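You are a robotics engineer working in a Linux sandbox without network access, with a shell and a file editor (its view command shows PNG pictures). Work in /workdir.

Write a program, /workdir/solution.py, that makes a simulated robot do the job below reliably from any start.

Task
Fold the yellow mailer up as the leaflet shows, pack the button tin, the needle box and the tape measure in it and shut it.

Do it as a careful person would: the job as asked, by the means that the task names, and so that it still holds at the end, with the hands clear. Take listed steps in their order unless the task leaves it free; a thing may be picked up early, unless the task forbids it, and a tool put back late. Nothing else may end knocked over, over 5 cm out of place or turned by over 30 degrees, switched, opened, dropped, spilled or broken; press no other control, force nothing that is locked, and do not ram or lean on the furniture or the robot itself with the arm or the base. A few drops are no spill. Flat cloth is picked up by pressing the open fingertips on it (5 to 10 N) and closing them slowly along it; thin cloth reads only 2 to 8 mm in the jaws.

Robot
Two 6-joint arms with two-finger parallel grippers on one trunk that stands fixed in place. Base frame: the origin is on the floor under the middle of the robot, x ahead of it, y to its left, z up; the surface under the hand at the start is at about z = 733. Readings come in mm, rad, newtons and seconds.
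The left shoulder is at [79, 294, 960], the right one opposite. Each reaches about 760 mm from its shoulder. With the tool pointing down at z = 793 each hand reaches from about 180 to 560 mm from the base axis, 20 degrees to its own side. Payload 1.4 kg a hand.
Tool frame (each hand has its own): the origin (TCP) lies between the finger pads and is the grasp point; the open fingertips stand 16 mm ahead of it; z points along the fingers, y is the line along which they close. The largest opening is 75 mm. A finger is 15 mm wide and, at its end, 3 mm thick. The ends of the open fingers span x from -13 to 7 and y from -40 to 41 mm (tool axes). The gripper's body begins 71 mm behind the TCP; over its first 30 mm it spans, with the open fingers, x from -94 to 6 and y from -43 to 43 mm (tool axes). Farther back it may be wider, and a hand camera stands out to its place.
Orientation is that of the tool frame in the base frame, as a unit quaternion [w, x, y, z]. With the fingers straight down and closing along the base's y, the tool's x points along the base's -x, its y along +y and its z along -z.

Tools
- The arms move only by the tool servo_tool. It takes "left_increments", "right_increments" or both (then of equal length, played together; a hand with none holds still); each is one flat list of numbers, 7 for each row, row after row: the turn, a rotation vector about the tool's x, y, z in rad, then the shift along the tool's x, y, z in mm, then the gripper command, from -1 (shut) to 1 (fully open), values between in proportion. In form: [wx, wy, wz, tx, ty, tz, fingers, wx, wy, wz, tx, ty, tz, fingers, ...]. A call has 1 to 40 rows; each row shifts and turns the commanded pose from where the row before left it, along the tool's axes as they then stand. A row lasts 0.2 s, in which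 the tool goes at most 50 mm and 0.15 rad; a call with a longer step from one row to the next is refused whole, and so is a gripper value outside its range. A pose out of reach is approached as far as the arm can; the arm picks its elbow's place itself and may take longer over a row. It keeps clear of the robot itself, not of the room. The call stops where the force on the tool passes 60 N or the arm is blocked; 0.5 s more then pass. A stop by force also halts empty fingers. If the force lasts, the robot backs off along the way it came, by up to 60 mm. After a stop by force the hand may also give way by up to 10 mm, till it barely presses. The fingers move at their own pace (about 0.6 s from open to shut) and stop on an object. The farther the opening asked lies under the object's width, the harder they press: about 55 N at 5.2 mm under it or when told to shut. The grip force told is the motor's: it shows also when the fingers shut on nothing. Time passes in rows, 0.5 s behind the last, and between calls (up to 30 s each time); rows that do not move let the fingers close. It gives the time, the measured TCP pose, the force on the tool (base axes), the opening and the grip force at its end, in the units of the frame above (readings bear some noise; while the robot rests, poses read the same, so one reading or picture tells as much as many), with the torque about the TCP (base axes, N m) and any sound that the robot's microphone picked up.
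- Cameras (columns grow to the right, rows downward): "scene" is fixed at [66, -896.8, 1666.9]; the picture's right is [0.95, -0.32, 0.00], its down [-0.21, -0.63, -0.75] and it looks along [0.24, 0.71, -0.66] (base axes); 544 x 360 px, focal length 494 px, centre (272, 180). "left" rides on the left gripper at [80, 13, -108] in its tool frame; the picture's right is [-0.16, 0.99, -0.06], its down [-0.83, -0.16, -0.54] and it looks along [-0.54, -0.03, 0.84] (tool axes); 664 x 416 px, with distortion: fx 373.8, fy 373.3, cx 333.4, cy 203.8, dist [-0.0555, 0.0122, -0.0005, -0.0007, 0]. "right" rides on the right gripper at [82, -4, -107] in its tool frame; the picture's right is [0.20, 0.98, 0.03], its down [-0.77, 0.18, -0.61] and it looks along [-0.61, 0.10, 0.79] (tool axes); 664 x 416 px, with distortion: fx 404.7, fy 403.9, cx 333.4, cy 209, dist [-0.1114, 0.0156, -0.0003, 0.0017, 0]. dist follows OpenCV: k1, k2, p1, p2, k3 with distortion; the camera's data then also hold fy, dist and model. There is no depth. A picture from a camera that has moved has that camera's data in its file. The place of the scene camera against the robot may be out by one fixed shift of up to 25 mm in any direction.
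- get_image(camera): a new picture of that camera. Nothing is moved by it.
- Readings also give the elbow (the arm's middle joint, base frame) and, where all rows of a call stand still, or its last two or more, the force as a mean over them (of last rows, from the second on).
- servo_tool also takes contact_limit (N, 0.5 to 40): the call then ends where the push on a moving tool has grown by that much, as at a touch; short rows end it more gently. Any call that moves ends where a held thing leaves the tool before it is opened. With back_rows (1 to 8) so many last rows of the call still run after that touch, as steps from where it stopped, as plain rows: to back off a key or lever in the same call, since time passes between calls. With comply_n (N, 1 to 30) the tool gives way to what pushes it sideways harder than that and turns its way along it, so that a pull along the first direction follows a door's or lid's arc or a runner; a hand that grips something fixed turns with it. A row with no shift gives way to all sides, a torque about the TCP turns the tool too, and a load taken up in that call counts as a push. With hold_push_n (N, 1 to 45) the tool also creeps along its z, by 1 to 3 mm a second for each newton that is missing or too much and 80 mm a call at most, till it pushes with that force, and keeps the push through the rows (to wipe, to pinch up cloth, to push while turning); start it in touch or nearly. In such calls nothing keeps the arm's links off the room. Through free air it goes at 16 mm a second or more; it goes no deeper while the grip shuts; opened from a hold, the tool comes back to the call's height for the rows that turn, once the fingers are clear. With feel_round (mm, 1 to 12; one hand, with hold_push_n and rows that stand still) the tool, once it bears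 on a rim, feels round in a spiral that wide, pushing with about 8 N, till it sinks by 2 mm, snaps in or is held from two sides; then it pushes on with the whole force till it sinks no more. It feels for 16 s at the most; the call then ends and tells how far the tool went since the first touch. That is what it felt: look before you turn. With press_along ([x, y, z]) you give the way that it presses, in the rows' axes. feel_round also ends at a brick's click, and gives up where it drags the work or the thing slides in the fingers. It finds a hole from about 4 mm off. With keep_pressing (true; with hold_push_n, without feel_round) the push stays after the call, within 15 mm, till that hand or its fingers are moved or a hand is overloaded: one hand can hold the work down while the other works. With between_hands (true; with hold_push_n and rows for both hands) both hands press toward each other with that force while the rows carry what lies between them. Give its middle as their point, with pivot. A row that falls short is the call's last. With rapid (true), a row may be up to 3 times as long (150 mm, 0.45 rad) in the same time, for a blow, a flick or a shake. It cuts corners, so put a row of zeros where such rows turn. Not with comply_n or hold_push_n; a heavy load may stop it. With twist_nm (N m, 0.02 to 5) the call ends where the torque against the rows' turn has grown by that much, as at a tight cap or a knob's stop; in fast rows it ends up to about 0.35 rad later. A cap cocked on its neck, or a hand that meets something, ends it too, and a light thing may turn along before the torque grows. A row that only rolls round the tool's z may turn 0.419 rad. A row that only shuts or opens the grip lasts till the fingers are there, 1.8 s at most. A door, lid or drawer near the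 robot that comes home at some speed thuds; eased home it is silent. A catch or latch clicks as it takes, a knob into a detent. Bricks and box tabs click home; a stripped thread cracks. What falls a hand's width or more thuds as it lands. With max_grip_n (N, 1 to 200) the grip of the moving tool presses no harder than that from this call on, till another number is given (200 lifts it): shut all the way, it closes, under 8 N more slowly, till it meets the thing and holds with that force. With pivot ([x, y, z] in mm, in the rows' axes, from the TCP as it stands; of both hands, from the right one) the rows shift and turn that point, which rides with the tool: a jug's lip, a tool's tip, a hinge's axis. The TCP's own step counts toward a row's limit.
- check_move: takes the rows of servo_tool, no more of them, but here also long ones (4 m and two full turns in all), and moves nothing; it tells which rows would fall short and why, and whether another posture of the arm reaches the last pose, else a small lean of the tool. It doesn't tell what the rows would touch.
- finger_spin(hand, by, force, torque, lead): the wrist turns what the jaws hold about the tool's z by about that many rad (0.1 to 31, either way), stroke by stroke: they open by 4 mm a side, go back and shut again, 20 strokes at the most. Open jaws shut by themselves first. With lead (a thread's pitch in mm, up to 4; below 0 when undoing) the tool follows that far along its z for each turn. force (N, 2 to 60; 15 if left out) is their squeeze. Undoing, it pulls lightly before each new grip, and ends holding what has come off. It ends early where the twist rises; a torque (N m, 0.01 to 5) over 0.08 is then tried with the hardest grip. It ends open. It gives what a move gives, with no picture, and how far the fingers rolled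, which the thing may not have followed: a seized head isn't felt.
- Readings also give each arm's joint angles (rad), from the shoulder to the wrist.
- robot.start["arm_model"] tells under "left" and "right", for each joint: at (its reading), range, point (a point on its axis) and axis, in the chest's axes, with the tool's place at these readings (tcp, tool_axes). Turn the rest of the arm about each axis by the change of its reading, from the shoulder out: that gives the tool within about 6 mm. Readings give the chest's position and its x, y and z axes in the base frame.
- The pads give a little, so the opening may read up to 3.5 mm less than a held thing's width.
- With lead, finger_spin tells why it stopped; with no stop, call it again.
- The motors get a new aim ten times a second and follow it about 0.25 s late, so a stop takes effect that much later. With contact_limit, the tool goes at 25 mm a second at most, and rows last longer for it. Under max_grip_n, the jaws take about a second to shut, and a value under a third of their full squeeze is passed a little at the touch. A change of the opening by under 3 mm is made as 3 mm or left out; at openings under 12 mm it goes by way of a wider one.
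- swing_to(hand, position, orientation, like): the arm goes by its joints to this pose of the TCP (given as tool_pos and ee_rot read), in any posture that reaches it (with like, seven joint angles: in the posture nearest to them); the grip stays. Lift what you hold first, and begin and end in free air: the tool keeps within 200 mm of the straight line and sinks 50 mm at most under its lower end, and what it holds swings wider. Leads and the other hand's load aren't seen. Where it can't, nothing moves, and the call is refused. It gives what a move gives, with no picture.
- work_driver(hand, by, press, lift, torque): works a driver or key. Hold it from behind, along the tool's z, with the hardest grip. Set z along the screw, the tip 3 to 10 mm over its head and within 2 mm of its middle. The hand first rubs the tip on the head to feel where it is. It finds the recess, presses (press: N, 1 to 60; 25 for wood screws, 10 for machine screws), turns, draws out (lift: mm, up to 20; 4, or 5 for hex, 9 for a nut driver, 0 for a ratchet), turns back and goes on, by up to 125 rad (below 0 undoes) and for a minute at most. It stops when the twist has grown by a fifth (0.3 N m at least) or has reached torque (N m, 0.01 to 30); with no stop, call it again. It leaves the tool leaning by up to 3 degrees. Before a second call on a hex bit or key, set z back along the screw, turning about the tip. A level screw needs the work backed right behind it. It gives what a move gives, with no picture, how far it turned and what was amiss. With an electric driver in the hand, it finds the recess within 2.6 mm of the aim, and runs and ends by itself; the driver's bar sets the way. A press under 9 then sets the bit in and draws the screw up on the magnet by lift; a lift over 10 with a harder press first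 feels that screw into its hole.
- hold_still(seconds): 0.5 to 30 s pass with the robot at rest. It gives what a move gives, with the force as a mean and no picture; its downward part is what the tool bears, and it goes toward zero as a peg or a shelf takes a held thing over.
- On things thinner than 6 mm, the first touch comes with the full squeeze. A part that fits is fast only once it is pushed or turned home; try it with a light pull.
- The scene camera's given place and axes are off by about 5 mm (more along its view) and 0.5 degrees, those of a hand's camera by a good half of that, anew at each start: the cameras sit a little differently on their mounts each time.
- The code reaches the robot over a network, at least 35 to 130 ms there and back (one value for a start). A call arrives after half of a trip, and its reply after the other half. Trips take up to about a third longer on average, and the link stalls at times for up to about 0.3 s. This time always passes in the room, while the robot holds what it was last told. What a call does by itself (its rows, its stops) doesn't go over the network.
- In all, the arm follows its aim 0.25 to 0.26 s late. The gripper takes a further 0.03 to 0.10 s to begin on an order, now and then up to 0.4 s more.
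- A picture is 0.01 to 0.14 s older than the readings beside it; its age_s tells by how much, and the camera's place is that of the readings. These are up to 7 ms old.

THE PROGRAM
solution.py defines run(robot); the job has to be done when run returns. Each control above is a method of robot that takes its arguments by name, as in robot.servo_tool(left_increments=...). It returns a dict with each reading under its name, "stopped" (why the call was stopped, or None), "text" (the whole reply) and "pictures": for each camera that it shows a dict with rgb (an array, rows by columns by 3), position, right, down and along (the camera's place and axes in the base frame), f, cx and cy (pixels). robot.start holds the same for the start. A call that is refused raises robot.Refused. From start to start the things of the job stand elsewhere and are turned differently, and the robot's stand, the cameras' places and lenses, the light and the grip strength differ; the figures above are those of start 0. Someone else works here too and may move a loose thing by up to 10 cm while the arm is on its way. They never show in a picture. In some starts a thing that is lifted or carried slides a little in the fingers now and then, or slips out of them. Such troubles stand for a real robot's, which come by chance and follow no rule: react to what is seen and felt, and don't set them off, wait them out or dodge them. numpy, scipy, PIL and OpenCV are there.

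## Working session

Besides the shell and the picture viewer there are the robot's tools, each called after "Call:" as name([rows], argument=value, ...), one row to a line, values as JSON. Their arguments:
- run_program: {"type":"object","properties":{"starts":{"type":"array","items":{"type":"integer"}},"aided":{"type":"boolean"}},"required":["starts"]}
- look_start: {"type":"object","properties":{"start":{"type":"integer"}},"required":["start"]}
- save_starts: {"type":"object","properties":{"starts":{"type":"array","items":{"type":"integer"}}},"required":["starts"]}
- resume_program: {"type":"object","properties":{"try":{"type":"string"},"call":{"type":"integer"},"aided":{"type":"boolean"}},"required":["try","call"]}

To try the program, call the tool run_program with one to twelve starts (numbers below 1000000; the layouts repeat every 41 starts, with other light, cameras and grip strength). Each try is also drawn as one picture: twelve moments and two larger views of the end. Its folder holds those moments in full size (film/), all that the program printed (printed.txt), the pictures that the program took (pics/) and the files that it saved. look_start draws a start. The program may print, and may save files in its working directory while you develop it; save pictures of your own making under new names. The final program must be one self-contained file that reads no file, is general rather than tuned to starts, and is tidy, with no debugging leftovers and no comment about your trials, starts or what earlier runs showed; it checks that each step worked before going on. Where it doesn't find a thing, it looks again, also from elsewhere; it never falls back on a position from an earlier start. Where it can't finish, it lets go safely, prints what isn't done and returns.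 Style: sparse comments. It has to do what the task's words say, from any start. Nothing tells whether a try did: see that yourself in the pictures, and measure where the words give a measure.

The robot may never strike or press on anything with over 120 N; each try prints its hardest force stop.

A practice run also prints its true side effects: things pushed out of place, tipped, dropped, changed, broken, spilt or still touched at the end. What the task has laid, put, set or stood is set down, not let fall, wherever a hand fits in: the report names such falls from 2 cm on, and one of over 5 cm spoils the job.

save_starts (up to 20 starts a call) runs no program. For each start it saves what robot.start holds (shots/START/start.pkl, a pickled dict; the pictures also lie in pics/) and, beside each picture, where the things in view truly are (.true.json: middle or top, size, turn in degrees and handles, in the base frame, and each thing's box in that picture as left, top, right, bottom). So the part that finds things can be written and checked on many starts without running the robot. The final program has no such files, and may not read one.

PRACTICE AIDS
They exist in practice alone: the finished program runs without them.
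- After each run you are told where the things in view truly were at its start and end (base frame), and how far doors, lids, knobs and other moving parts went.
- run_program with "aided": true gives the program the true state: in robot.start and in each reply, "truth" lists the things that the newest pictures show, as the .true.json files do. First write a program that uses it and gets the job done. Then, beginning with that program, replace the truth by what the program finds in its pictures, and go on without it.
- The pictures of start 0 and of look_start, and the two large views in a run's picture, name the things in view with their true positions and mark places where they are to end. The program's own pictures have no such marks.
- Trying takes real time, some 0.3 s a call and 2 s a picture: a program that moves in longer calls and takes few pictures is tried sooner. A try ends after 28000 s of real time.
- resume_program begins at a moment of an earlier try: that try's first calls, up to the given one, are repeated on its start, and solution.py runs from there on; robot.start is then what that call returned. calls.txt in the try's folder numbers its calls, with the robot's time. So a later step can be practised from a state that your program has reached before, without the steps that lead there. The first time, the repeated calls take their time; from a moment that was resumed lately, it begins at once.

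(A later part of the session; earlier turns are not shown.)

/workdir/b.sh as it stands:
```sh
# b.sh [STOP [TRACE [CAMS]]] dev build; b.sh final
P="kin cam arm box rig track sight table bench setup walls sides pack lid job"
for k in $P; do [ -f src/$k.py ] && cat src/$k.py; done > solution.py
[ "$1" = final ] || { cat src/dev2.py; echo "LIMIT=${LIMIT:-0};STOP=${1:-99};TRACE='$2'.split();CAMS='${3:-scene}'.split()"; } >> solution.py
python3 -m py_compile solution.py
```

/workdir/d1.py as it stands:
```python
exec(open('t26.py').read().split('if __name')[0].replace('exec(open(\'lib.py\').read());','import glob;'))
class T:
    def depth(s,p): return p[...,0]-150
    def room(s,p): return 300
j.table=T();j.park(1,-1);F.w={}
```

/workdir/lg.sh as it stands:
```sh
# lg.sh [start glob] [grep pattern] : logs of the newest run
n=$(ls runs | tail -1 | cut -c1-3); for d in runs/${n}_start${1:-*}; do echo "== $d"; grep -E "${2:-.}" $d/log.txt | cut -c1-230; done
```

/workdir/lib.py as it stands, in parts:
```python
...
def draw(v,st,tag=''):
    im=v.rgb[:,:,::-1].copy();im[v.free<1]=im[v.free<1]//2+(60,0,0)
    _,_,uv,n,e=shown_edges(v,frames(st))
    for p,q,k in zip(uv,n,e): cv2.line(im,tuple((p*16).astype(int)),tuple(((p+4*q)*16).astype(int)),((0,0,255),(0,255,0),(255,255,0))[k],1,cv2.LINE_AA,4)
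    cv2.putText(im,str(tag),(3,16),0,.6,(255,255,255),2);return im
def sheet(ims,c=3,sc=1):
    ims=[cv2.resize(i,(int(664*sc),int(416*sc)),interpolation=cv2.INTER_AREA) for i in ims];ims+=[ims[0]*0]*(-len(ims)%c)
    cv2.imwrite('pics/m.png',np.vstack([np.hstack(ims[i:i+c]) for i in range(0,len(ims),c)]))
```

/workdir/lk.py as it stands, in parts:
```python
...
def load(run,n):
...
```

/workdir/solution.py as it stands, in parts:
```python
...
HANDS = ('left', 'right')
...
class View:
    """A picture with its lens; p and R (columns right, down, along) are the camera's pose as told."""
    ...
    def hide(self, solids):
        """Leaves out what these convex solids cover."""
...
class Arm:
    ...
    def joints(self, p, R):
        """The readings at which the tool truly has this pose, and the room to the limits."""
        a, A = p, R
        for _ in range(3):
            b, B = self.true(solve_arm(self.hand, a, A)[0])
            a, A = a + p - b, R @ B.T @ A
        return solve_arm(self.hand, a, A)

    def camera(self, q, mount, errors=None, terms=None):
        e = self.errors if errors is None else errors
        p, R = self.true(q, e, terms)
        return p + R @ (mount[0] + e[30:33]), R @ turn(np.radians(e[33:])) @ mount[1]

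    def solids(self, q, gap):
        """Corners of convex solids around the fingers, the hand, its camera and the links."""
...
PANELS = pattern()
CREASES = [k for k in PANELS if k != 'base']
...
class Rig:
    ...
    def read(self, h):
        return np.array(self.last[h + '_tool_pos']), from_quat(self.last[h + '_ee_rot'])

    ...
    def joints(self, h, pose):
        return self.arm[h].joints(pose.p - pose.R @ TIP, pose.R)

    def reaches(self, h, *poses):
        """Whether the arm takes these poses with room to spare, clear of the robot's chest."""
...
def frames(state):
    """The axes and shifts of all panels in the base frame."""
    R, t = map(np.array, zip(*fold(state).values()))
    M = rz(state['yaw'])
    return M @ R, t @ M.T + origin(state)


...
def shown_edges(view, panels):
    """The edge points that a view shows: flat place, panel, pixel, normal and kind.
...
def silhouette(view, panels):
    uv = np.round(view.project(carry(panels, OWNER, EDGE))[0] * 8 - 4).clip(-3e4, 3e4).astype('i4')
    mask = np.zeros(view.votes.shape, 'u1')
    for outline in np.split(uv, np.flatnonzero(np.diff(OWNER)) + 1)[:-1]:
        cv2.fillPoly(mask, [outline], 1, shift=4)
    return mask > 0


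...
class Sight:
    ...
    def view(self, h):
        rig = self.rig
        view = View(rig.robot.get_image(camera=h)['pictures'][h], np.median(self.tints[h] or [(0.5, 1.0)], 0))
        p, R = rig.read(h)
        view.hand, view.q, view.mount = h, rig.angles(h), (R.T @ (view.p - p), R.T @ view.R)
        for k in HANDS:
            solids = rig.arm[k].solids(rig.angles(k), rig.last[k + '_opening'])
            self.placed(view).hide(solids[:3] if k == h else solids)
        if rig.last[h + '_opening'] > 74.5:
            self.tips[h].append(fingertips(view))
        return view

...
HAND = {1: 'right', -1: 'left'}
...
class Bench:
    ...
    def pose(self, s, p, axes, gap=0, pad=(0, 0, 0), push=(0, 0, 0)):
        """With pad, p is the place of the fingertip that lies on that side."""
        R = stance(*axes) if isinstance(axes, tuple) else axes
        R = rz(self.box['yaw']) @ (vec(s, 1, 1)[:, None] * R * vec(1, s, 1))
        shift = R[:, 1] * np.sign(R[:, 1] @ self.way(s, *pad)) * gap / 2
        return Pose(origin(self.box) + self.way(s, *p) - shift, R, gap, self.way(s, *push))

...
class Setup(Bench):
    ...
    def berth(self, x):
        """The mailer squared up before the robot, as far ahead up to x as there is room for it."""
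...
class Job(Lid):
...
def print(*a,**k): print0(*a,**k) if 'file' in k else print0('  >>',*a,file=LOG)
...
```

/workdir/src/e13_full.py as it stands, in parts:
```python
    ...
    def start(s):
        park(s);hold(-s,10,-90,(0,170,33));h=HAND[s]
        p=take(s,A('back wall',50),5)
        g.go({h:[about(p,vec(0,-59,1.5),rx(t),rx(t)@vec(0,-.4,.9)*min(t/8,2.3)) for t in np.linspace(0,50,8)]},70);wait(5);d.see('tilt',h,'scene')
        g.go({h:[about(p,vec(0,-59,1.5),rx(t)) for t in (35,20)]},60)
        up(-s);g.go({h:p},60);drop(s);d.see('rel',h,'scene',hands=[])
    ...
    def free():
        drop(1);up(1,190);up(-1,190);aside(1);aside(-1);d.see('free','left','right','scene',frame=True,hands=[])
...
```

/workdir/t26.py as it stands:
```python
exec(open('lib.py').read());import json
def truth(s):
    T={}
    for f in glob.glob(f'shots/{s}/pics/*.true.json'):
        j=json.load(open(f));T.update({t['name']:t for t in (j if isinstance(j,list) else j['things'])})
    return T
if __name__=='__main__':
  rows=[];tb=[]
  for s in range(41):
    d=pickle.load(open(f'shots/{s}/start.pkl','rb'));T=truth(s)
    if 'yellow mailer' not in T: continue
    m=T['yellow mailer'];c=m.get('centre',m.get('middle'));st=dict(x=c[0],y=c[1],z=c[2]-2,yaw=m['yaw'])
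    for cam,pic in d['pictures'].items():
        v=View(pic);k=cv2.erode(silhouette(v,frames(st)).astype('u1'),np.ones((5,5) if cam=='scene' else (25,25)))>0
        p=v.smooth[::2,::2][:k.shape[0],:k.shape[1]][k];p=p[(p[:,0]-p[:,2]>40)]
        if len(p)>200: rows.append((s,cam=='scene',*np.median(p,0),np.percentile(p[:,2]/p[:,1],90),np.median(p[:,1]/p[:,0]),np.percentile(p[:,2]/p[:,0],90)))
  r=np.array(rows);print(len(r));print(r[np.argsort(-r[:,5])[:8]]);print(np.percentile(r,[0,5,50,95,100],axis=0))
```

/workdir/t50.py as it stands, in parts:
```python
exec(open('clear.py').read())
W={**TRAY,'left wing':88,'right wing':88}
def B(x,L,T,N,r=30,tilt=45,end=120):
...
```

```bash
cd /workdir && cat dry.py; echo ------; cat d5.py; echo -----; cat clear.py; echo -----; sed -n 1,30p lib.py | cut -c1-220
```

```text
# dry.py [start]: runs solution.py on an ideal robot, reports reach and clearances
import sys,pickle,numpy as np,runpy
from scipy.spatial import cKDTree
from scipy.spatial.transform import Rotation as Rot
S={};exec(open('solution.py').read().split('import pickle')[0],S);chain,solve=S['chain'],S['solve_arm']
def cloud(h,p,R,gap):
    L=[]
    for z in np.arange(16,-60,-5.):
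        t=np.interp(-z,[-16,5,50],[2.5,7,25]);xb=np.interp(-z,[-16,32,48],[-6,-50,-92])
        for x in np.linspace(xb,6,6):
            for s in(1,-1): L+=[(x,s*gap/2,z),(x,s*(gap/2+t),z)]
    L+=[(x,y,z) for x in np.linspace(-94,6,8) for y in np.linspace(-43,43,7) for z in(-71,-86)]
    L+=[(-44+32*np.cos(a),32*np.sin(a),z) for a in np.arange(0,6.28,.4) for z in range(-100,-200,-12)]
    L+=[(88+x,y,-120+z) for x in(-13,13) for y in(-13,13) for z in(-13,13)]+[(x,0,-130) for x in range(0,80,10)]
    P=chain(h,solve(h,p,R)[0])[0];u=np.random.RandomState(0).randn(60,3);u*=38/np.linalg.norm(u,axis=1)[:,None]
    z=chain(h,solve(h,p,R)[0])[1][4]*(1 if h=='left' else -1);v=u-np.outer(u@z,z);v*=31/np.linalg.norm(v,axis=1)[:,None]
    return np.r_[np.array(L)@R.T+p,P[3]+u,(P[3]+P[4])/2+u,P[4]+86*z+v[:30],P[4]+60*z+v[30:],[P[4]+86*z]]
class Fake:
    class Refused(Exception): pass
    def __init__(s,n):
        s.start=pickle.load(open(f'shots/{n}/start.pkl','rb'));s.r=dict(s.start,text='t:',stopped=None);s.w={};s.C={};s.todo={'left':[],'right':[]}
        for h in s.todo: s.C[h]=[cloud(h,np.array(s.r[h+'_tool_pos']),S['from_quat'](s.r[h+'_ee_rot']),75)]*2
    def servo_tool(s,**k):
        def low(n,v,lim):
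            if v<lim: s.w[n]=round(float(min(v,s.w.get(n,1e9))),2 if lim<1 else None)
        rows={h:np.reshape(k[h+'_increments'],(-1,7)) for h in('left','right') if h+'_increments' in k}
        for i in range(len(next(iter(rows.values())))):
            for h in rows:
                r=rows[h][i];low('step',50-np.linalg.norm(r[3:6]),0);low('turn',.15-np.linalg.norm(r[:3]),0);gap=(r[6]+1)*37.5
                (p,R),qa=s.todo[h].pop(0);a,A=chain(h,qa)[2:]
                b,B=chain(h,qa+(solve(h,p,R)[0]-qa)*S['FLEX']/(1+S['FLEX']))[2:];q=Rot.from_matrix(B).as_quat()
                s.r.update({h+'_tool_pos':list(b),h+'_ee_rot':[q[3],*q[:3]],h+'_opening':gap})
                low(h[0]+'room',solve(h,p,R)[1],.08);s.C[h]=c,_=cloud(h,p,R,gap),cloud(h,a,A,gap)
                low(h[0]+'body',np.hypot(np.maximum(c[:,0]-135,0),np.maximum(abs(c[:,2]-835)-50,0)).min(),18)
            D=lambda a,b:cKDTree(a).query(b)[0].min()
            low('cc',D(s.C['left'][0],s.C['right'][0]),35)
            for h in rows: low('ca',D(s.C[h][0],s.C['left' if h=='right' else 'right'][1]),15)
        return dict(s.r)
    def tell(s,tag):
        print(tag,s.w or '',end='; ');s.w={}
    def hold_still(s,**k): return dict(s.r)
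    def get_image(s,camera): return dict(s.r,truth=[])
F=Fake(37);Rig=S['Rig'];cmd=Rig.command;row=Rig.row;QS={'left':[],'right':[]}
def command(g,h,pose):
    o=cmd(g,h,pose);QS[h].append((o.p,o.R,g.q[h]));return o
def row2(g,h,pose):
    r=row(g,h,pose);F.todo[h].append((g.sent[h],min(QS[h][-200:],key=lambda k:np.linalg.norm(k[0]-pose.p)+100*np.linalg.norm(k[1]-pose.R))[2]));return r
Rig.row,Rig.command=row2,command
j=S['Job'](F);j.box.update(z=735,x=float(sys.argv[1]));globals().update({k:v for k,v in S.items() if k not in globals()})
j.views=lambda *s:(F.w and F.tell(sys._getframe(1).f_code.co_name)) or []
exec(sys.argv[2] if len(sys.argv)>2 else open('drysteps.py').read());F.tell('end');print()
------
exec(open('d1.py').read());j.table.front=float(sys.argv[1])-110
j.box.update({'front':90,'back':90,**{h+k:90 for h in('left','right') for k in(' outer',' top',' inner',' back ear',' front ear')}})
j.rig.wait=lambda t:t==5 and step.__name__=='fold_wing' and j.box.update({HAND[args[0]]+' wing':88})
j.look=lambda *a,**k:0;g0=j.grip;j.grip=lambda *a,**k:g0(*a,**k)+3
go0=j.rig.go
def go(*a,**k):
    go0(*a,**k);f=sys._getframe(2)
    if F.w: F.tell('%s+%d'%(f.f_code.co_name,f.f_lineno-f.f_code.co_firstlineno))
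j.rig.go=go
for _,step,*args in j.steps()[15:]:
    print('\n<%s>'%step.__name__,end=' ');step(*args)
-----
exec(open('reach.py').read()+open('src/box.py').read())
from scipy.spatial import cKDTree
np.set_printoptions(precision=1,suppress=True,linewidth=200)
PTS={}
for k,(_,_,_,o) in PANELS.items():
    c=o[:,:2].astype('f4');g=[(x,y,0) for x in np.arange(c[:,0].min(),c[:,0].max(),4) for y in np.arange(c[:,1].min(),c[:,1].max(),4) if cv2.pointPolygonTest(c,(float(x),float(y)),False)>0]
    g+=[a+(b-a)*t for a,b in zip(o,np.roll(o,1,0)) for t in np.linspace(0,1,int(np.linalg.norm(a-b)/2)+2)]
    PTS[k]=np.array(g)
def bx(X,lo,hi):
    d=np.maximum(vec(*lo)-X,X-vec(*hi));return np.linalg.norm(np.maximum(d,0),axis=1)+np.minimum(d.max(1),0)
def sdf(X,gap):
    x,y,z=X.T;y=abs(y)-gap/2
    t=np.interp(-z,[-16,5,50,71],[2.5,7,25,25]);xb=np.interp(-z,[-16,32,48],[-6,-50,-92])
    d=np.stack([z-16,-71-z,x-6,(xb-x)*.72,-y,(y-t)*.95],1)
    f=np.linalg.norm(np.maximum(d,0),axis=1)+np.minimum(d.max(1),0)
    return dict(fin=f,body=bx(X,(-94,-43,-101),(6,43,-71)),wrist=bx(X,(-76,-32,-200),(-12,32,-100)),cam=bx(X,(0,-15,-135),(101,15,-107)))
def clear(p,st,ang,gap=0,skip=(),lim=8,pad=(0,0,0)):
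    R=stance(*st) if isinstance(st,tuple) else st;t=vec(*p)-R[:,1]*np.sign(R[:,1]@vec(*pad))*gap/2-R@TIP;o={}
    for k,(A,b) in fold(ang).items():
        X=(PTS[k]@A.T+b-t)@R
        if k in skip: X=X[X[:,2]<0]
        if len(X):
          for n,d in sdf(X,gap).items():
            if d.min()-1.5<lim:o[k+'/'+n]=round(d.min()-1.5)
    M=rz(-90);c=cloud('right',vec(400,0,735)+M@t,M@R,gap);c=c[((c-vec(400,0,735)-M@t)@M@R)[:,2]<-10]
    if c[:,2].min()-735<lim:o['table']=round(c[:,2].min()-735)
    return o
def cs(a): return np.cos(np.radians(a)),np.sin(np.radians(a))
def chk(p,st,ang,gap=0,skip=(),X=(335,370,400,440),cy=0,pad=(0,0,0)):
    R=stance(*st) if isinstance(st,tuple) else st
    print(np.round(p).astype(int),st if isinstance(st,tuple) else '',*[room(vec(*p)-R[:,1]*np.sign(R[:,1]@vec(*pad))*gap/2,st,cx,cy,gap) for cx in X],clear(p,st,ang,gap,skip,pad=pad))
def body(p,st,F,cx,cy=0):
    M=rz(-90);R=M@stance(*st);t=vec(cx,cy,735)+M@vec(*p)-R@TIP
    q,r=solve_arm('right',t,R);P,A,p_,R_=chain('right',q);w=np.cross(A,p_+R_@TIP-P)@(M@vec(*F))/STIFFNESS
    t,R=chain('right',q+w)[2:];c=cloud('right',t,R,0)
    return '%4d/%-3d'%(np.hypot(np.maximum(c[:,0]-135,0),np.maximum(abs(c[:,2]-835)-50,0)).min(),np.degrees(min(r,solve_arm('right',t,R)[1])))
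def cmd(s,p,st,F,gap=0,cx=437,cy=0):
    h='right' if s>0 else 'left';m=vec(s,1,1);M=rz(-90);R=M@(m[:,None]*(stance(*st) if isinstance(st,tuple) else st)*vec(1,s,1));t=vec(cx,cy,735)+M@(m*p)-R@TIP
    q,r=solve_arm(h,t,R);P,A,p_,R_=chain(h,q);w=np.cross(A,p_+R_@TIP-P)@(M@(m*F))/STIFFNESS
    t2,R2=chain(h,q+w)[2:];c=cloud(h,t2,R2,gap)
    return c,cloud(h,t,R,gap),(c-t2)@R2,min(r,solve_arm(h,t2,R2)[1]),np.hypot(np.maximum(c[:,0]-135,0),np.maximum(abs(c[:,2]-835)-50,0)).min()
def pair(a,b,**k):
    A,B=cmd(-1,*a,**k),cmd(1,*b,**k);d,i=cKDTree(A[0]).query(B[0]);j=d.argmin()
    print(a,b[1],'cc %d'%d[j],A[2][i[j]].round(),B[2][j].round(),'aa %d'%cKDTree(A[1]).query(B[1])[0].min(),'room %d %d body %d %d'%(np.degrees(A[3]),np.degrees(B[3]),A[4],B[4]))
def motor_sdf(h,q,X):
    P,A,p,R=chain(h,q);z=A[4]*SIDE[h];d=(X-P[4])@z;r=np.linalg.norm(X-P[4]-np.outer(d,z),axis=1)
    e=np.c_[r-31,d-86,-45-d];return np.minimum(np.linalg.norm(np.maximum(e,0),axis=1)+np.minimum(e.max(1),0),np.linalg.norm(X-P[3],axis=1)-42)
def cardpts(ang,only=None): return np.concatenate([PTS[k]@A.T+b for k,(A,b) in fold(ang).items() if only is None or k in only])
def motor(p,st,X,cx=405,cy=0):
    M=rz(-90);R=M@(stance(*st) if isinstance(st,tuple) else st);o=vec(cx,cy,735)
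    return motor_sdf('right',solve_arm('right',o+M@vec(*p)-R@TIP,R)[0],X@M.T+o).min()-1.5
def hand(p,st,X,gap):
    R=stance(*st) if isinstance(st,tuple) else st;return min(d.min() for d in sdf((X-vec(*p)+R@TIP)@R,gap).values())-1.5
TRAY={'front':90,'back':90,**{h+k:90 for h in('left','right') for k in(' outer',' top',' inner',' back ear',' front ear')}}
def loaded(p,R,F,cx,cy=0,yaw=0):
    M=rz(-90+yaw);R=M@R;t=vec(cx,cy,735)+M@vec(*p)-R@TIP
    q,r=solve_arm('right',t,R);P,A,p_,R_=chain('right',q);w=np.cross(A,p_+R_@TIP-P)@(M@vec(*F))/STIFFNESS
    m=np.minimum(np.minimum(q,q+w)-LOW,HIGH-np.maximum(q,q+w));return '%3d:%d'%(np.degrees(min(m.min(),r)),m.argmin())
def spot(panel,p,lid=0,tuck=0,wing=0):
    R,t=fold({'back':90,'lid':lid,'tuck':tuck,'right wing':wing})[panel];return R@p+t,R
-----
import pickle,sys,time,glob
exec(''.join(open(f'src/{k}.py').read() for k in 'kin cam arm box track'.split()))
np.set_printoptions(precision=2,suppress=True,linewidth=200)
NAME={k:'yellow mailer '+{'front':'front wall','back':'back wall','tuck':'tuck flap'}.get(k,k.replace('outer','outer wall').replace('inner','inner wall').replace('top','wall top').replace('wing','lid wing')) for k in CRE
def draw(v,st,tag=''):
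    im=v.rgb[:,:,::-1].copy();im[v.free<1]=im[v.free<1]//2+(60,0,0)
    _,_,uv,n,e=shown_edges(v,frames(st))
    for p,q,k in zip(uv,n,e): cv2.line(im,tuple((p*16).astype(int)),tuple(((p+4*q)*16).astype(int)),((0,0,255),(0,255,0),(255,255,0))[k],1,cv2.LINE_AA,4)
    cv2.putText(im,str(tag),(3,16),0,.6,(255,255,255),2);return im
def sheet(ims,c=3,sc=1):
    ims=[cv2.resize(i,(int(664*sc),int(416*sc)),interpolation=cv2.INTER_AREA) for i in ims];ims+=[ims[0]*0]*(-len(ims)%c)
    cv2.imwrite('pics/m.png',np.vstack([np.hstack(ims[i:i+c]) for i in range(0,len(ims),c)]))
```

```bash
cd /workdir && cat > vw.py <<'E'
# synthetic views: see(pose args, angles, cx) ; count(...) ; show([...])
import pickle,sys
exec(open('solution.py').read().split('import pickle')[0]);exec(open('lib.py').read().split('\n',2)[2])
TRAY={'front':90,'back':90,**{h+k:90 for h in HANDS for k in(' outer',' top',' inner',' back ear',' front ear')}}
WINGS={**TRAY,'left wing':88,'right wing':88}
class Rb:
    def __init__(s,n): s.start=pickle.load(open(f'shots/{n}/start.pkl','rb'))
JOBS=[Job(Rb(n)) for n in(0,3,11,22)]
def see(stop,ang,cx=405,s=1,j=JOBS[0]):
    j.box.update(dict.fromkeys(CREASES,0.),x=cx,z=735,**{});j.box.update(ang);h=HAND[s];pose=j.pose(s,*stop);v=View(j.rig.last['pictures'][h]);p,R=j.rig.read(h)
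    q=j.rig.joints(h,pose)[0];v.p,v.R=j.rig.arm[h].camera(q,(R.T@(v.p-p),R.T@v.R));v.hide(j.rig.arm[h].solids(q,pose.gap)[:3])
    return v,dict(j.box),j.rig.reaches(h,pose)
def count(stop,ang,panel,cx=405):
    o=[]
    for j in JOBS:
        for s in HAND:
            v,st,_=see(stop,ang,cx,s,j);_,own,uv,_,kind=shown_edges(v,frames(st));ok=(v.free[uv[:,1].astype(int),uv[:,0].astype(int)]>0)&(kind<2)
            o.append((ok&(own==list(PANELS).index(HAND[s]+panel if panel[0]==' ' else panel))).sum() if panel else ok.sum())
    return min(o)
def reach(stop): return ''.join('+' if see(stop,{},cx)[2] else '-' for cx in(340,370,405,440,480))
def show(items,c=3,sc=.5):
    ims=[]
    for stop,ang in items:
        v,st,_=see(stop,ang);v.rgb=np.full_like(v.rgb,150);v.rgb[cv2.resize(silhouette(v,frames(st)).astype('u1'),(v.w,v.h))>0]=(230,200,60);ims.append(draw(v,st,str(stop).replace(' ','')))
    sheet(ims,c,sc)
E
cat > t.py <<'E'
exec(open('vw.py').read())
L=[((170,-72,150),(-90,180,15),75),((170,-30,200),(0,180,30),75),((170,-20,250),(0,180,25),75),((190,-60,200),(-30,150,30),75),((190,-90,200),(-50,130,25),75),((200,-100,170),(-60,120,30),75),((220,-72,170),(-90,150,25),0),((200,-20,200),(0,180,40),75),((160,-40,220),(-20,160,35),75)]
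for st in L:
    print(st,reach(st),'tuck',[count(st,{**WINGS,'lid':l,'tuck':t},'tuck') for l,t in((0,0),(0,55),(30,0),(30,70),(55,70))],'wing',[count(st,{**TRAY,'right wing':a,'left wing':a},' wing') for a in(0,60,90)],'all',count(st,WINGS,''))
show([(st,{**WINGS,'tuck':50}) for st in L])
E
python3 t.py 2>&1 | sed 's/np.int64(\([0-9]*\))/\1/g'
```

```text
((170, -72, 150), (-90, 180, 15), 75) +++++ tuck [0, 6, 10, 42, 13] wing [21, 0, 11] all 352
((170, -30, 200), (0, 180, 30), 75) +++++ tuck [0, 6, 24, 57, 57] wing [33, 46, 30] all 210
((170, -20, 250), (0, 180, 25), 75) ++++- tuck [6, 56, 55, 56, 57] wing [16, 44, 34] all 215
((190, -60, 200), (-30, 150, 30), 75) +++++ tuck [56, 24, 43, 58, 14] wing [23, 54, 47] all 403
((190, -90, 200), (-50, 130, 25), 75) +++++ tuck [19, 29, 16, 30, 24] wing [35, 54, 47] all 370
((200, -100, 170), (-60, 120, 30), 75) +++++ tuck [8, 16, 8, 16, 34] wing [35, 46, 54] all 383
((220, -72, 170), (-90, 150, 25), 0) +++++ tuck [40, 37, 24, 68, 15] wing [19, 55, 47] all 359
((200, -20, 200), (0, 180, 40), 75) +++++ tuck [0, 0, 14, 32, 57] wing [28, 39, 32] all 191
((160, -40, 220), (-20, 160, 35), 75) +++++ tuck [39, 0, 0, 96, 57] wing [22, 45, 45] all 240
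```

View /workdir/pics/m.png

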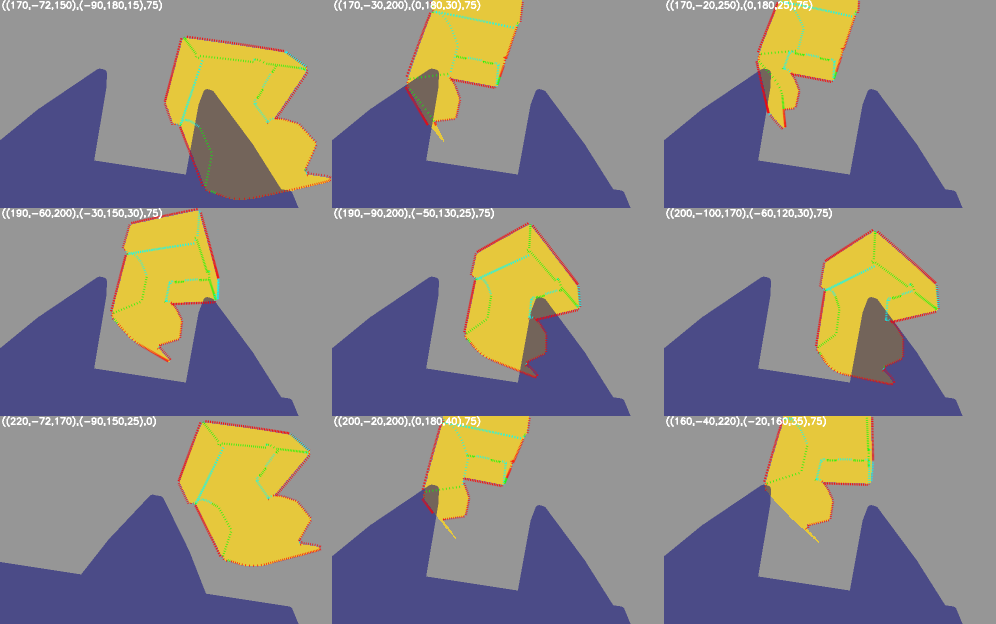

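```bash
cd /workdir && cat > t.py <<'E'
exec(open('vw.py').read())
L=[((170,-72,150),(-90,180,15),75),((170,-90,150),(-90,180,15),75),((170,-80,160),(-90,195,17),75),((190,-60,200),(-30,150,28),75),((190,-70,180),(-60,170,20),75),((180,-80,170),(-75,180,17),75)]
E={'back':40,'left back ear':88,'right back ear':88}
for st in L:
    print(st,reach(st),'front',[count(st,{**E,'front':a},'front') for a in(0,15,80)],'fE',[count(st,{**E,'front':f,'left front ear':a,'right front ear':a},' front ear') for f,a in((0,0),(15,0),(85,0),(85,90))],'bE',[count(st,{'back':b,'left back ear':a,'right back ear':a},' back ear') for b,a in((0,0),(0,88),(40,88),(90,88))],'lid',[count(st,{**E,'back':b},' wing')+count(st,{**E,'back':b},'tuck') for b in(0,20,40,90)],'in',count(st,E,' inner'))
show([(st,E) for st in L])
E
python3 t.py 2>&1 | sed 's/np.int64(\([0-9]*\))/\1/g'
```

```text
((170, -72, 150), (-90, 180, 15), 75) +++++ front [1, 1, 94] fE [18, 9, 14, 14] bE [33, 32, 27, 33] lid [47, 18, 14, 21] in 26
((170, -90, 150), (-90, 180, 15), 75) +++++ front [48, 48, 94] fE [32, 22, 14, 14] bE [33, 32, 27, 33] lid [34, 15, 12, 17] in 22
((170, -80, 160), (-90, 195, 17), 75) +++++ front [48, 48, 94] fE [32, 22, 14, 14] bE [33, 32, 27, 33] lid [21, 14, 11, 19] in 22
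((190, -60, 200), (-30, 150, 28), 75) +++++ front [39, 43, 0] fE [0, 0, 8, 14] bE [22, 32, 27, 33] lid [70, 59, 48, 73] in 0
((190, -70, 180), (-60, 170, 20), 75) +++++ front [41, 45, 94] fE [11, 1, 21, 14] bE [16, 32, 27, 33] lid [36, 13, 5, 36] in 22
((180, -80, 170), (-75, 180, 17), 75) +++++ front [44, 48, 94] fE [18, 15, 21, 14] bE [33, 32, 27, 33] lid [87, 24, 18, 24] in 25
```

View /workdir/pics/m.png

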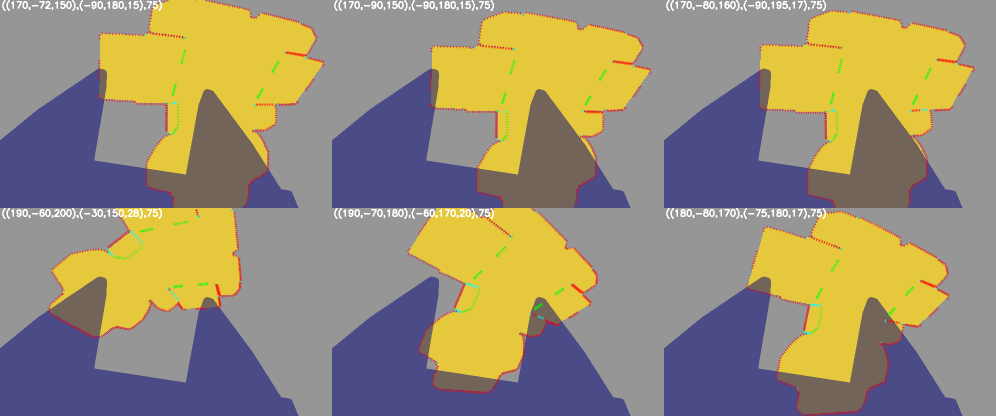

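```bash
cd /workdir && LIMIT=34 sh b.sh -1 "+roll_side" "scene"
```

```text
(no output)
```

Call:
resume_program(try="094_start0", call=370, aided=true)

```text
start 0: the program ran to its end; ended at 595 s after 36 calls; force stops 0; side effects: mk box left back ear is still touched; mk box right inner is still touched; picture: runs/098_start0/film.png
truly, at the start (base frame, mm): yellow mailer middle [418.0, -3.0, 735.0], turned -28.0 degrees; button tin middle [293.0, 209.0, 746.0], turned -171.0 degrees; yellow mailer inside top [420.0, 1.0, 736.0], turned -28.0 degrees; needle box middle [635.0, 321.0, 744.0], turned 172.0 degrees; tape measure middle [477.0, -244.0, 743.0], turned -159.0 degrees; yellow mailer left lid wing middle [404.0, 200.0, 735.0], turned to 0.0 degrees (shut 90.0, open 0.0); yellow mailer left back ear middle [351.0, 129.0, 735.0], turned to 0.0 degrees (shut 90.0, open 0.0); yellow mailer left wall top middle [279.0, 70.0, 735.0], turned to 0.0 degrees (shut 90.0, open 0.0); yellow mailer left inner wall middle [252.0, 84.0, 735.0], turned to 0.0 degrees (shut 90.0, open 0.0); yellow mailer left outer wall middle [306.0, 56.0, 735.0], turned to -0.0 degrees (shut 90.0, open 0.0); yellow mailer front wall middle [378.0, -79.0, 735.0], turned to 0.0 degrees (shut 90.0, open 0.0); yellow mailer left front ear middle [271.0, -22.0, 735.0], turned to -0.0 degrees (shut 90.0, open 0.0); yellow mailer lid middle [498.0, 149.0, 735.0], turned to -0.0 degrees (shut 90.0, open 0.0); yellow mailer back wall middle [458.0, 74.0, 735.0], turned to -0.0 degrees (shut 90.0, open 0.0); yellow mailer tuck flap middle [536.0, 221.0, 735.0], turned to -0.0 degrees (shut 90.0, open 0.0); yellow mailer right front ear middle [485.0, -135.0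, 735.0], turned to -0.0 degrees (shut 90.0, open 0.0)
truly, at the end (base frame, mm): yellow mailer middle [394.0, -1.0, 735.0], turned -92.0 degrees; yellow mailer inside top [398.0, -1.0, 736.0], turned -92.0 degrees; needle box middle [635.0, 321.0, 744.0], turned 172.0 degrees; tape measure middle [395.0, -388.0, 743.0], turned 178.0 degrees; yellow mailer left back ear middle [430.0, 93.0, 761.0], turned to 91.5 degrees (shut 90.0, open 0.0); yellow mailer right inner wall middle [390.0, -137.0, 773.0], turned to 10.7 degrees (shut 90.0, open 0.0); yellow mailer left outer wall middle [398.0, 125.0, 735.0], turned to 0.8 degrees (shut 90.0, open 0.0); yellow mailer right front ear middle [354.0, -93.0, 765.0], turned to 92.4 degrees (shut 90.0, open 0.0); yellow mailer left front ear middle [360.0, 96.0, 765.0], turned to 89.1 degrees (shut 90.0, open 0.0); yellow mailer right back ear middle [424.0, -99.0, 761.0], turned to 83.9 degrees (shut 90.0, open 0.0); yellow mailer right outer wall middle [390.0, -126.0, 739.0], turned to 8.8 degrees (shut 90.0, open 0.0); yellow mailer right wall top middle [389.0, -152.0, 747.0], turned to 101.0 degrees (shut 90.0, open 0.0); yellow mailer left wall top middle [399.0, 156.0, 736.0], turned to -0.0 degrees (shut 90.0, open 0.0); yellow mailer right lid wing middle [450.0, -110.0, 849.0], turned to 0.0 degrees (shut 90.0, open 0.0); yellow mailer left lid wing middle [457.0, 105.0, 849.0], turned to 0.0 degrees (shut 90.0, open 0.0); yellow mailer left inner wall middle [400.0, 187.0, 736.0], turned to 0.0 degrees (shut 90.0, open 0.0)
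truly, parts that move: yellow mailer left lid wing turns from 90 (shut) to 0 (open) degrees: 0 at the start, 0 to 0 on the way, 0 at the end; yellow mailer left back ear turns from 90 (shut) to 0 (open) degrees: 0 at the start, 0 to 91.5 on the way, 91.5 at the end; yellow mailer left wall top turns from 90 (shut) to 0 (open) degrees: 0 at the start, 0 to 0 on the way, -0 at the end; yellow mailer left inner wall turns from 90 (shut) to 0 (open) degrees: 0 at the start, 0 to 0 on the way, 0 at the end; yellow mailer left outer wall turns from 90 (shut) to 0 (open) degrees: -0 at the start, -0 to 4.4 on the way, 0.8 at the end; yellow mailer front wall turns from 90 (shut) to 0 (open) degrees: 0 at the start, 0 to 81.6 on the way, 81.6 at the end; yellow mailer left front ear turns from 90 (shut) to 0 (open) degrees: -0 at the start, -0 to 89.2 on the way, 89.1 at the end; yellow mailer lid turns from 90 (shut) to 0 (open) degrees: -0 at the start, -0.7 to -0 on the way, -0.7 at the end
```

```bash
cd /workdir && sh lg.sh | sed 's/box([-0-9,]*) //' | cut -c1-150; cat crop.py | head -20
```

```text
== runs/098_start0
resumed /workdir/ck2/0_331.4_176.5_897.6_339.9_-91.0_817.9_563.9.pkl [331.4 176.7 897.3 339.9 -91.3 817.8 563.9]
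 375  569s find_mailer 917 0.89: f=82 b=38~39 err(1,0,0) r e(0,0,4) P(0,0,0) g75 l e(-3,-2,-2) P(0,0,0) g75
 382  580s fold_side 386 0.79: b=91 Ro=0~-1 Rt=-0~2 Ri=0~-1 err(0,-1,0) r e(0,0,4) P(0,0,0) g75 l e(-3,1,-1) P(0,0,-16) g2
 384  582s   roll_side+13.0: Lo=4 err(0,-1,0) tilt4 r e(0,0,4) P(0,0,0) g75 l e(-2,2,0) P(0,0,-10) g2
 386  584s   roll_side+15.0: err(0,-1,0) tilt4 r e(2,-4,-1) P(0,0,0) g0 l e(-3,2,0) P(0,0,-10) g2
 388  585s   roll_side+15.1: err(0,-1,0) tilt4 r e(1,-5,1) P(0,0,0) g0 l e(-3,2,0) P(0,0,-10) g2
 390  586s   roll_side+15.2: err(0,-1,0) tilt4 r e(3,-3,1) P(0,0,0) g0 l e(-3,2,0) P(0,0,-10) g2
 392  588s   roll_side+16.0: Ro=13 Rt=7 Ri=6 Lo=1 err(0,-1,0) r e(4,-4,-4) P(0,0,0) g0 l e(-1,2,1) P(0,0,-16) g2
 394  589s   roll_side+17.0: Ro=18 Rt=13 Ri=12 err(0,-1,0) r e(7,-3,-3) P(0,0,0) g0 l e(-2,2,0) P(0,0,-16) g2
 396  590s   roll_side+17.1: Ro=20 Rt=39 Ri=17 err(0,-1,0) r e(6,-4,-4) P(-1,0,1) g30 l e(-2,2,0) P(0,0,-16) g2
 398  591s   roll_side+17.2: Ro=24 Rt=66 err(1,-2,0) tilt1 r e(10,-5,-5) P(-1,0,0) g50 l e(-2,2,0) P(0,0,-16) g2
 400  592s   roll_side+17.3: Ro=26 Rt=101 Ri=13 err(0,-2,0) r e(6,-3,-4) P(-2,0,-1) g50 l e(-2,2,0) P(0,0,-16) g2
LIMIT
 406  594s end: Ro=9 Ri=11 LbE=92 err(3,-3,2) r e(10,-6,0) P(0,0,-1) g44 l e(-2,3,0) P(0,0,-16) g2
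real 57s
import sys,cv2,numpy as np
# crop.py cols scale x0 y0 x1 y1 files
c=int(sys.argv[1]);s=float(sys.argv[2]);x0,y0,x1,y1=map(int,sys.argv[3:7])
I=[]
for f in sys.argv[7:]:
    im=cv2.resize(cv2.imread(f)[y0:y1,x0:x1],None,fx=s,fy=s,interpolation=cv2.INTER_CUBIC if s>1 else cv2.INTER_AREA)
    cv2.putText(im,f.split('/')[-1][:-4],(2,12),0,.4,(0,0,0),3);cv2.putText(im,f.split('/')[-1][:-4],(2,12),0,.4,(255,255,255),1);I.append(im)
while len(I)%c:I.append(I[0]*0)
cv2.imwrite('pics/m.png',np.vstack([np.hstack(I[i:i+c]) for i in range(0,len(I),c)]))
```

```bash
cd /workdir && cat > ckl.py <<'E'
import pickle,os,sys
src=open('solution.py').read();exec(src.split('import pickle')[0])
def undump(f):
    class U(pickle.Unpickler):
        def persistent_load(s,x): return None if x=='robot' else globals()[x]
    return U(open(f,'rb')).load()
def cks(start): return sorted(('ck2/'+k for k in os.listdir('ck2') if k.split('_')[0]==str(start)),key=os.path.getmtime)
E
cat > t.py <<'E'
exec(open('ckl.py').read())
for st in sorted({int(k.split('_')[0]) for k in os.listdir('ck2')}):
    try:
        j,n,_=undump(cks(st)[-1]);j.box.update(dict.fromkeys(CREASES,0.));a=j.berth(600)['x'];j.box['back']=40;b=j.berth(600)['x']
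        print(st,'front',j.table.front,'skew %.2f'%j.table.skew,'max x flat',a,'back up',b)
    except Exception as e: print(st,e)
E
python3 t.py; cat drysteps.py; cat d1.py; for x in 405 420 435; do python3 dry.py $x; done
```

```text
0 front 196 skew -0.03 max x flat 385.0 back up 510.0
1 front 316 skew -0.09 max x flat 535.0 back up 600.0
2 front 252 skew -0.07 max x flat 455.0 back up 580.0
3 front 188 skew 0.03 max x flat 365.0 back up 485.0
7 front 244 skew -0.12 max x flat 420.0 back up 545.0
34 front 268 skew 0.05 max x flat 430.0 back up 545.0
39 front 180 skew 0.03 max x flat 325.0 back up 430.0
exec(open('d1.py').read());j.table.front=float(sys.argv[1])-110
RES={'crease_back_ear':lambda h:{h+' back ear':86},'raise_back':lambda h:{'back':j.box['back']+17},'start_front':lambda h:{'front':20},'raise_front':lambda h:{'front':j.box['front']+50 if j.box['front']<50 else 82},'sweep_front_ear':lambda h:{h+' front ear':min(85,j.box[h+' front ear']+70)}}
w0=j.rig.wait;j.rig.wait=lambda t:j.box.update(RES.get(step.__name__,lambda h:{})(HAND[args[0]]))
j.look=lambda *a,**k:F.w and F.tell(sys._getframe(1).f_code.co_name);g0=j.grip;j.grip=lambda *a,**k:g0(*a,**k)+6
l0=j.lock_side;j.lock_side=lambda s:(l0(s),j.box.update({HAND[s]+k:min(90,j.box[HAND[s]+k]+50) for k in(' outer',' top',' inner')}))
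for _,step,*args in j.steps()[3:12]:
    print('<%s>'%step.__name__,end=' ');step(*args);F.w and F.tell('')
exec(open('t26.py').read().split('if __name')[0].replace('exec(open(\'lib.py\').read());','import glob;'))
class T:
    def depth(s,p): return p[...,0]-150
    def room(s,p): return 300
j.table=T();j.park(1,-1);F.w={}
<crease_back_ear> <crease_back_ear> <raise_back> <start_front> <raise_front> <sweep_front_ear> <sweep_front_ear> <fold_side> <fold_side> end ; 
<crease_back_ear> <crease_back_ear> crease_back_ear {'rroom': 0.06}; Traceback (most recent call last):
  File "/workdir/dry.py", line 51, in <module>
    exec(sys.argv[2] if len(sys.argv)>2 else open('drysteps.py').read());F.tell('end');print()
    ~~~~^^^^^^^^^^^^^^^^^^^^^^^^^^^^^^^^^^^^^^^^^^^^^^^^^^^^^^^^^^^^^^^^
  File "<string>", line 7, in <module>
  File "<string>", line 1327, in crease_back_ear
  File "<string>", line 921, in go
  File "<string>", line 405, in go
  File "<string>", line 379, in play
  File "/workdir/dry.py", line 45, in command
    o=cmd(g,h,pose);QS[h].append((o.p,o.R,g.q[h]));return o
  File "<string>", line 328, in command
Trouble: the right hand cannot reach [501. -46. 764.]
Traceback (most recent call last):
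  File "/workdir/dry.py", line 51, in <module>
    exec(sys.argv[2] if len(sys.argv)>2 else open('drysteps.py').read());F.tell('end');print()
    ~~~~^^^^^^^^^^^^^^^^^^^^^^^^^^^^^^^^^^^^^^^^^^^^^^^^^^^^^^^^^^^^^^^^
  File "<string>", line 7, in <module>
  File "<string>", line 1324, in crease_back_ear
  File "<string>", line 921, in go
  File "<string>", line 405, in go
  File "<string>", line 379, in play
  File "/workdir/dry.py", line 45, in command
    o=cmd(g,h,pose);QS[h].append((o.p,o.R,g.q[h]));return o
  File "<string>", line 328, in command
Trouble: the right hand cannot reach [516. -86. 773.]
```

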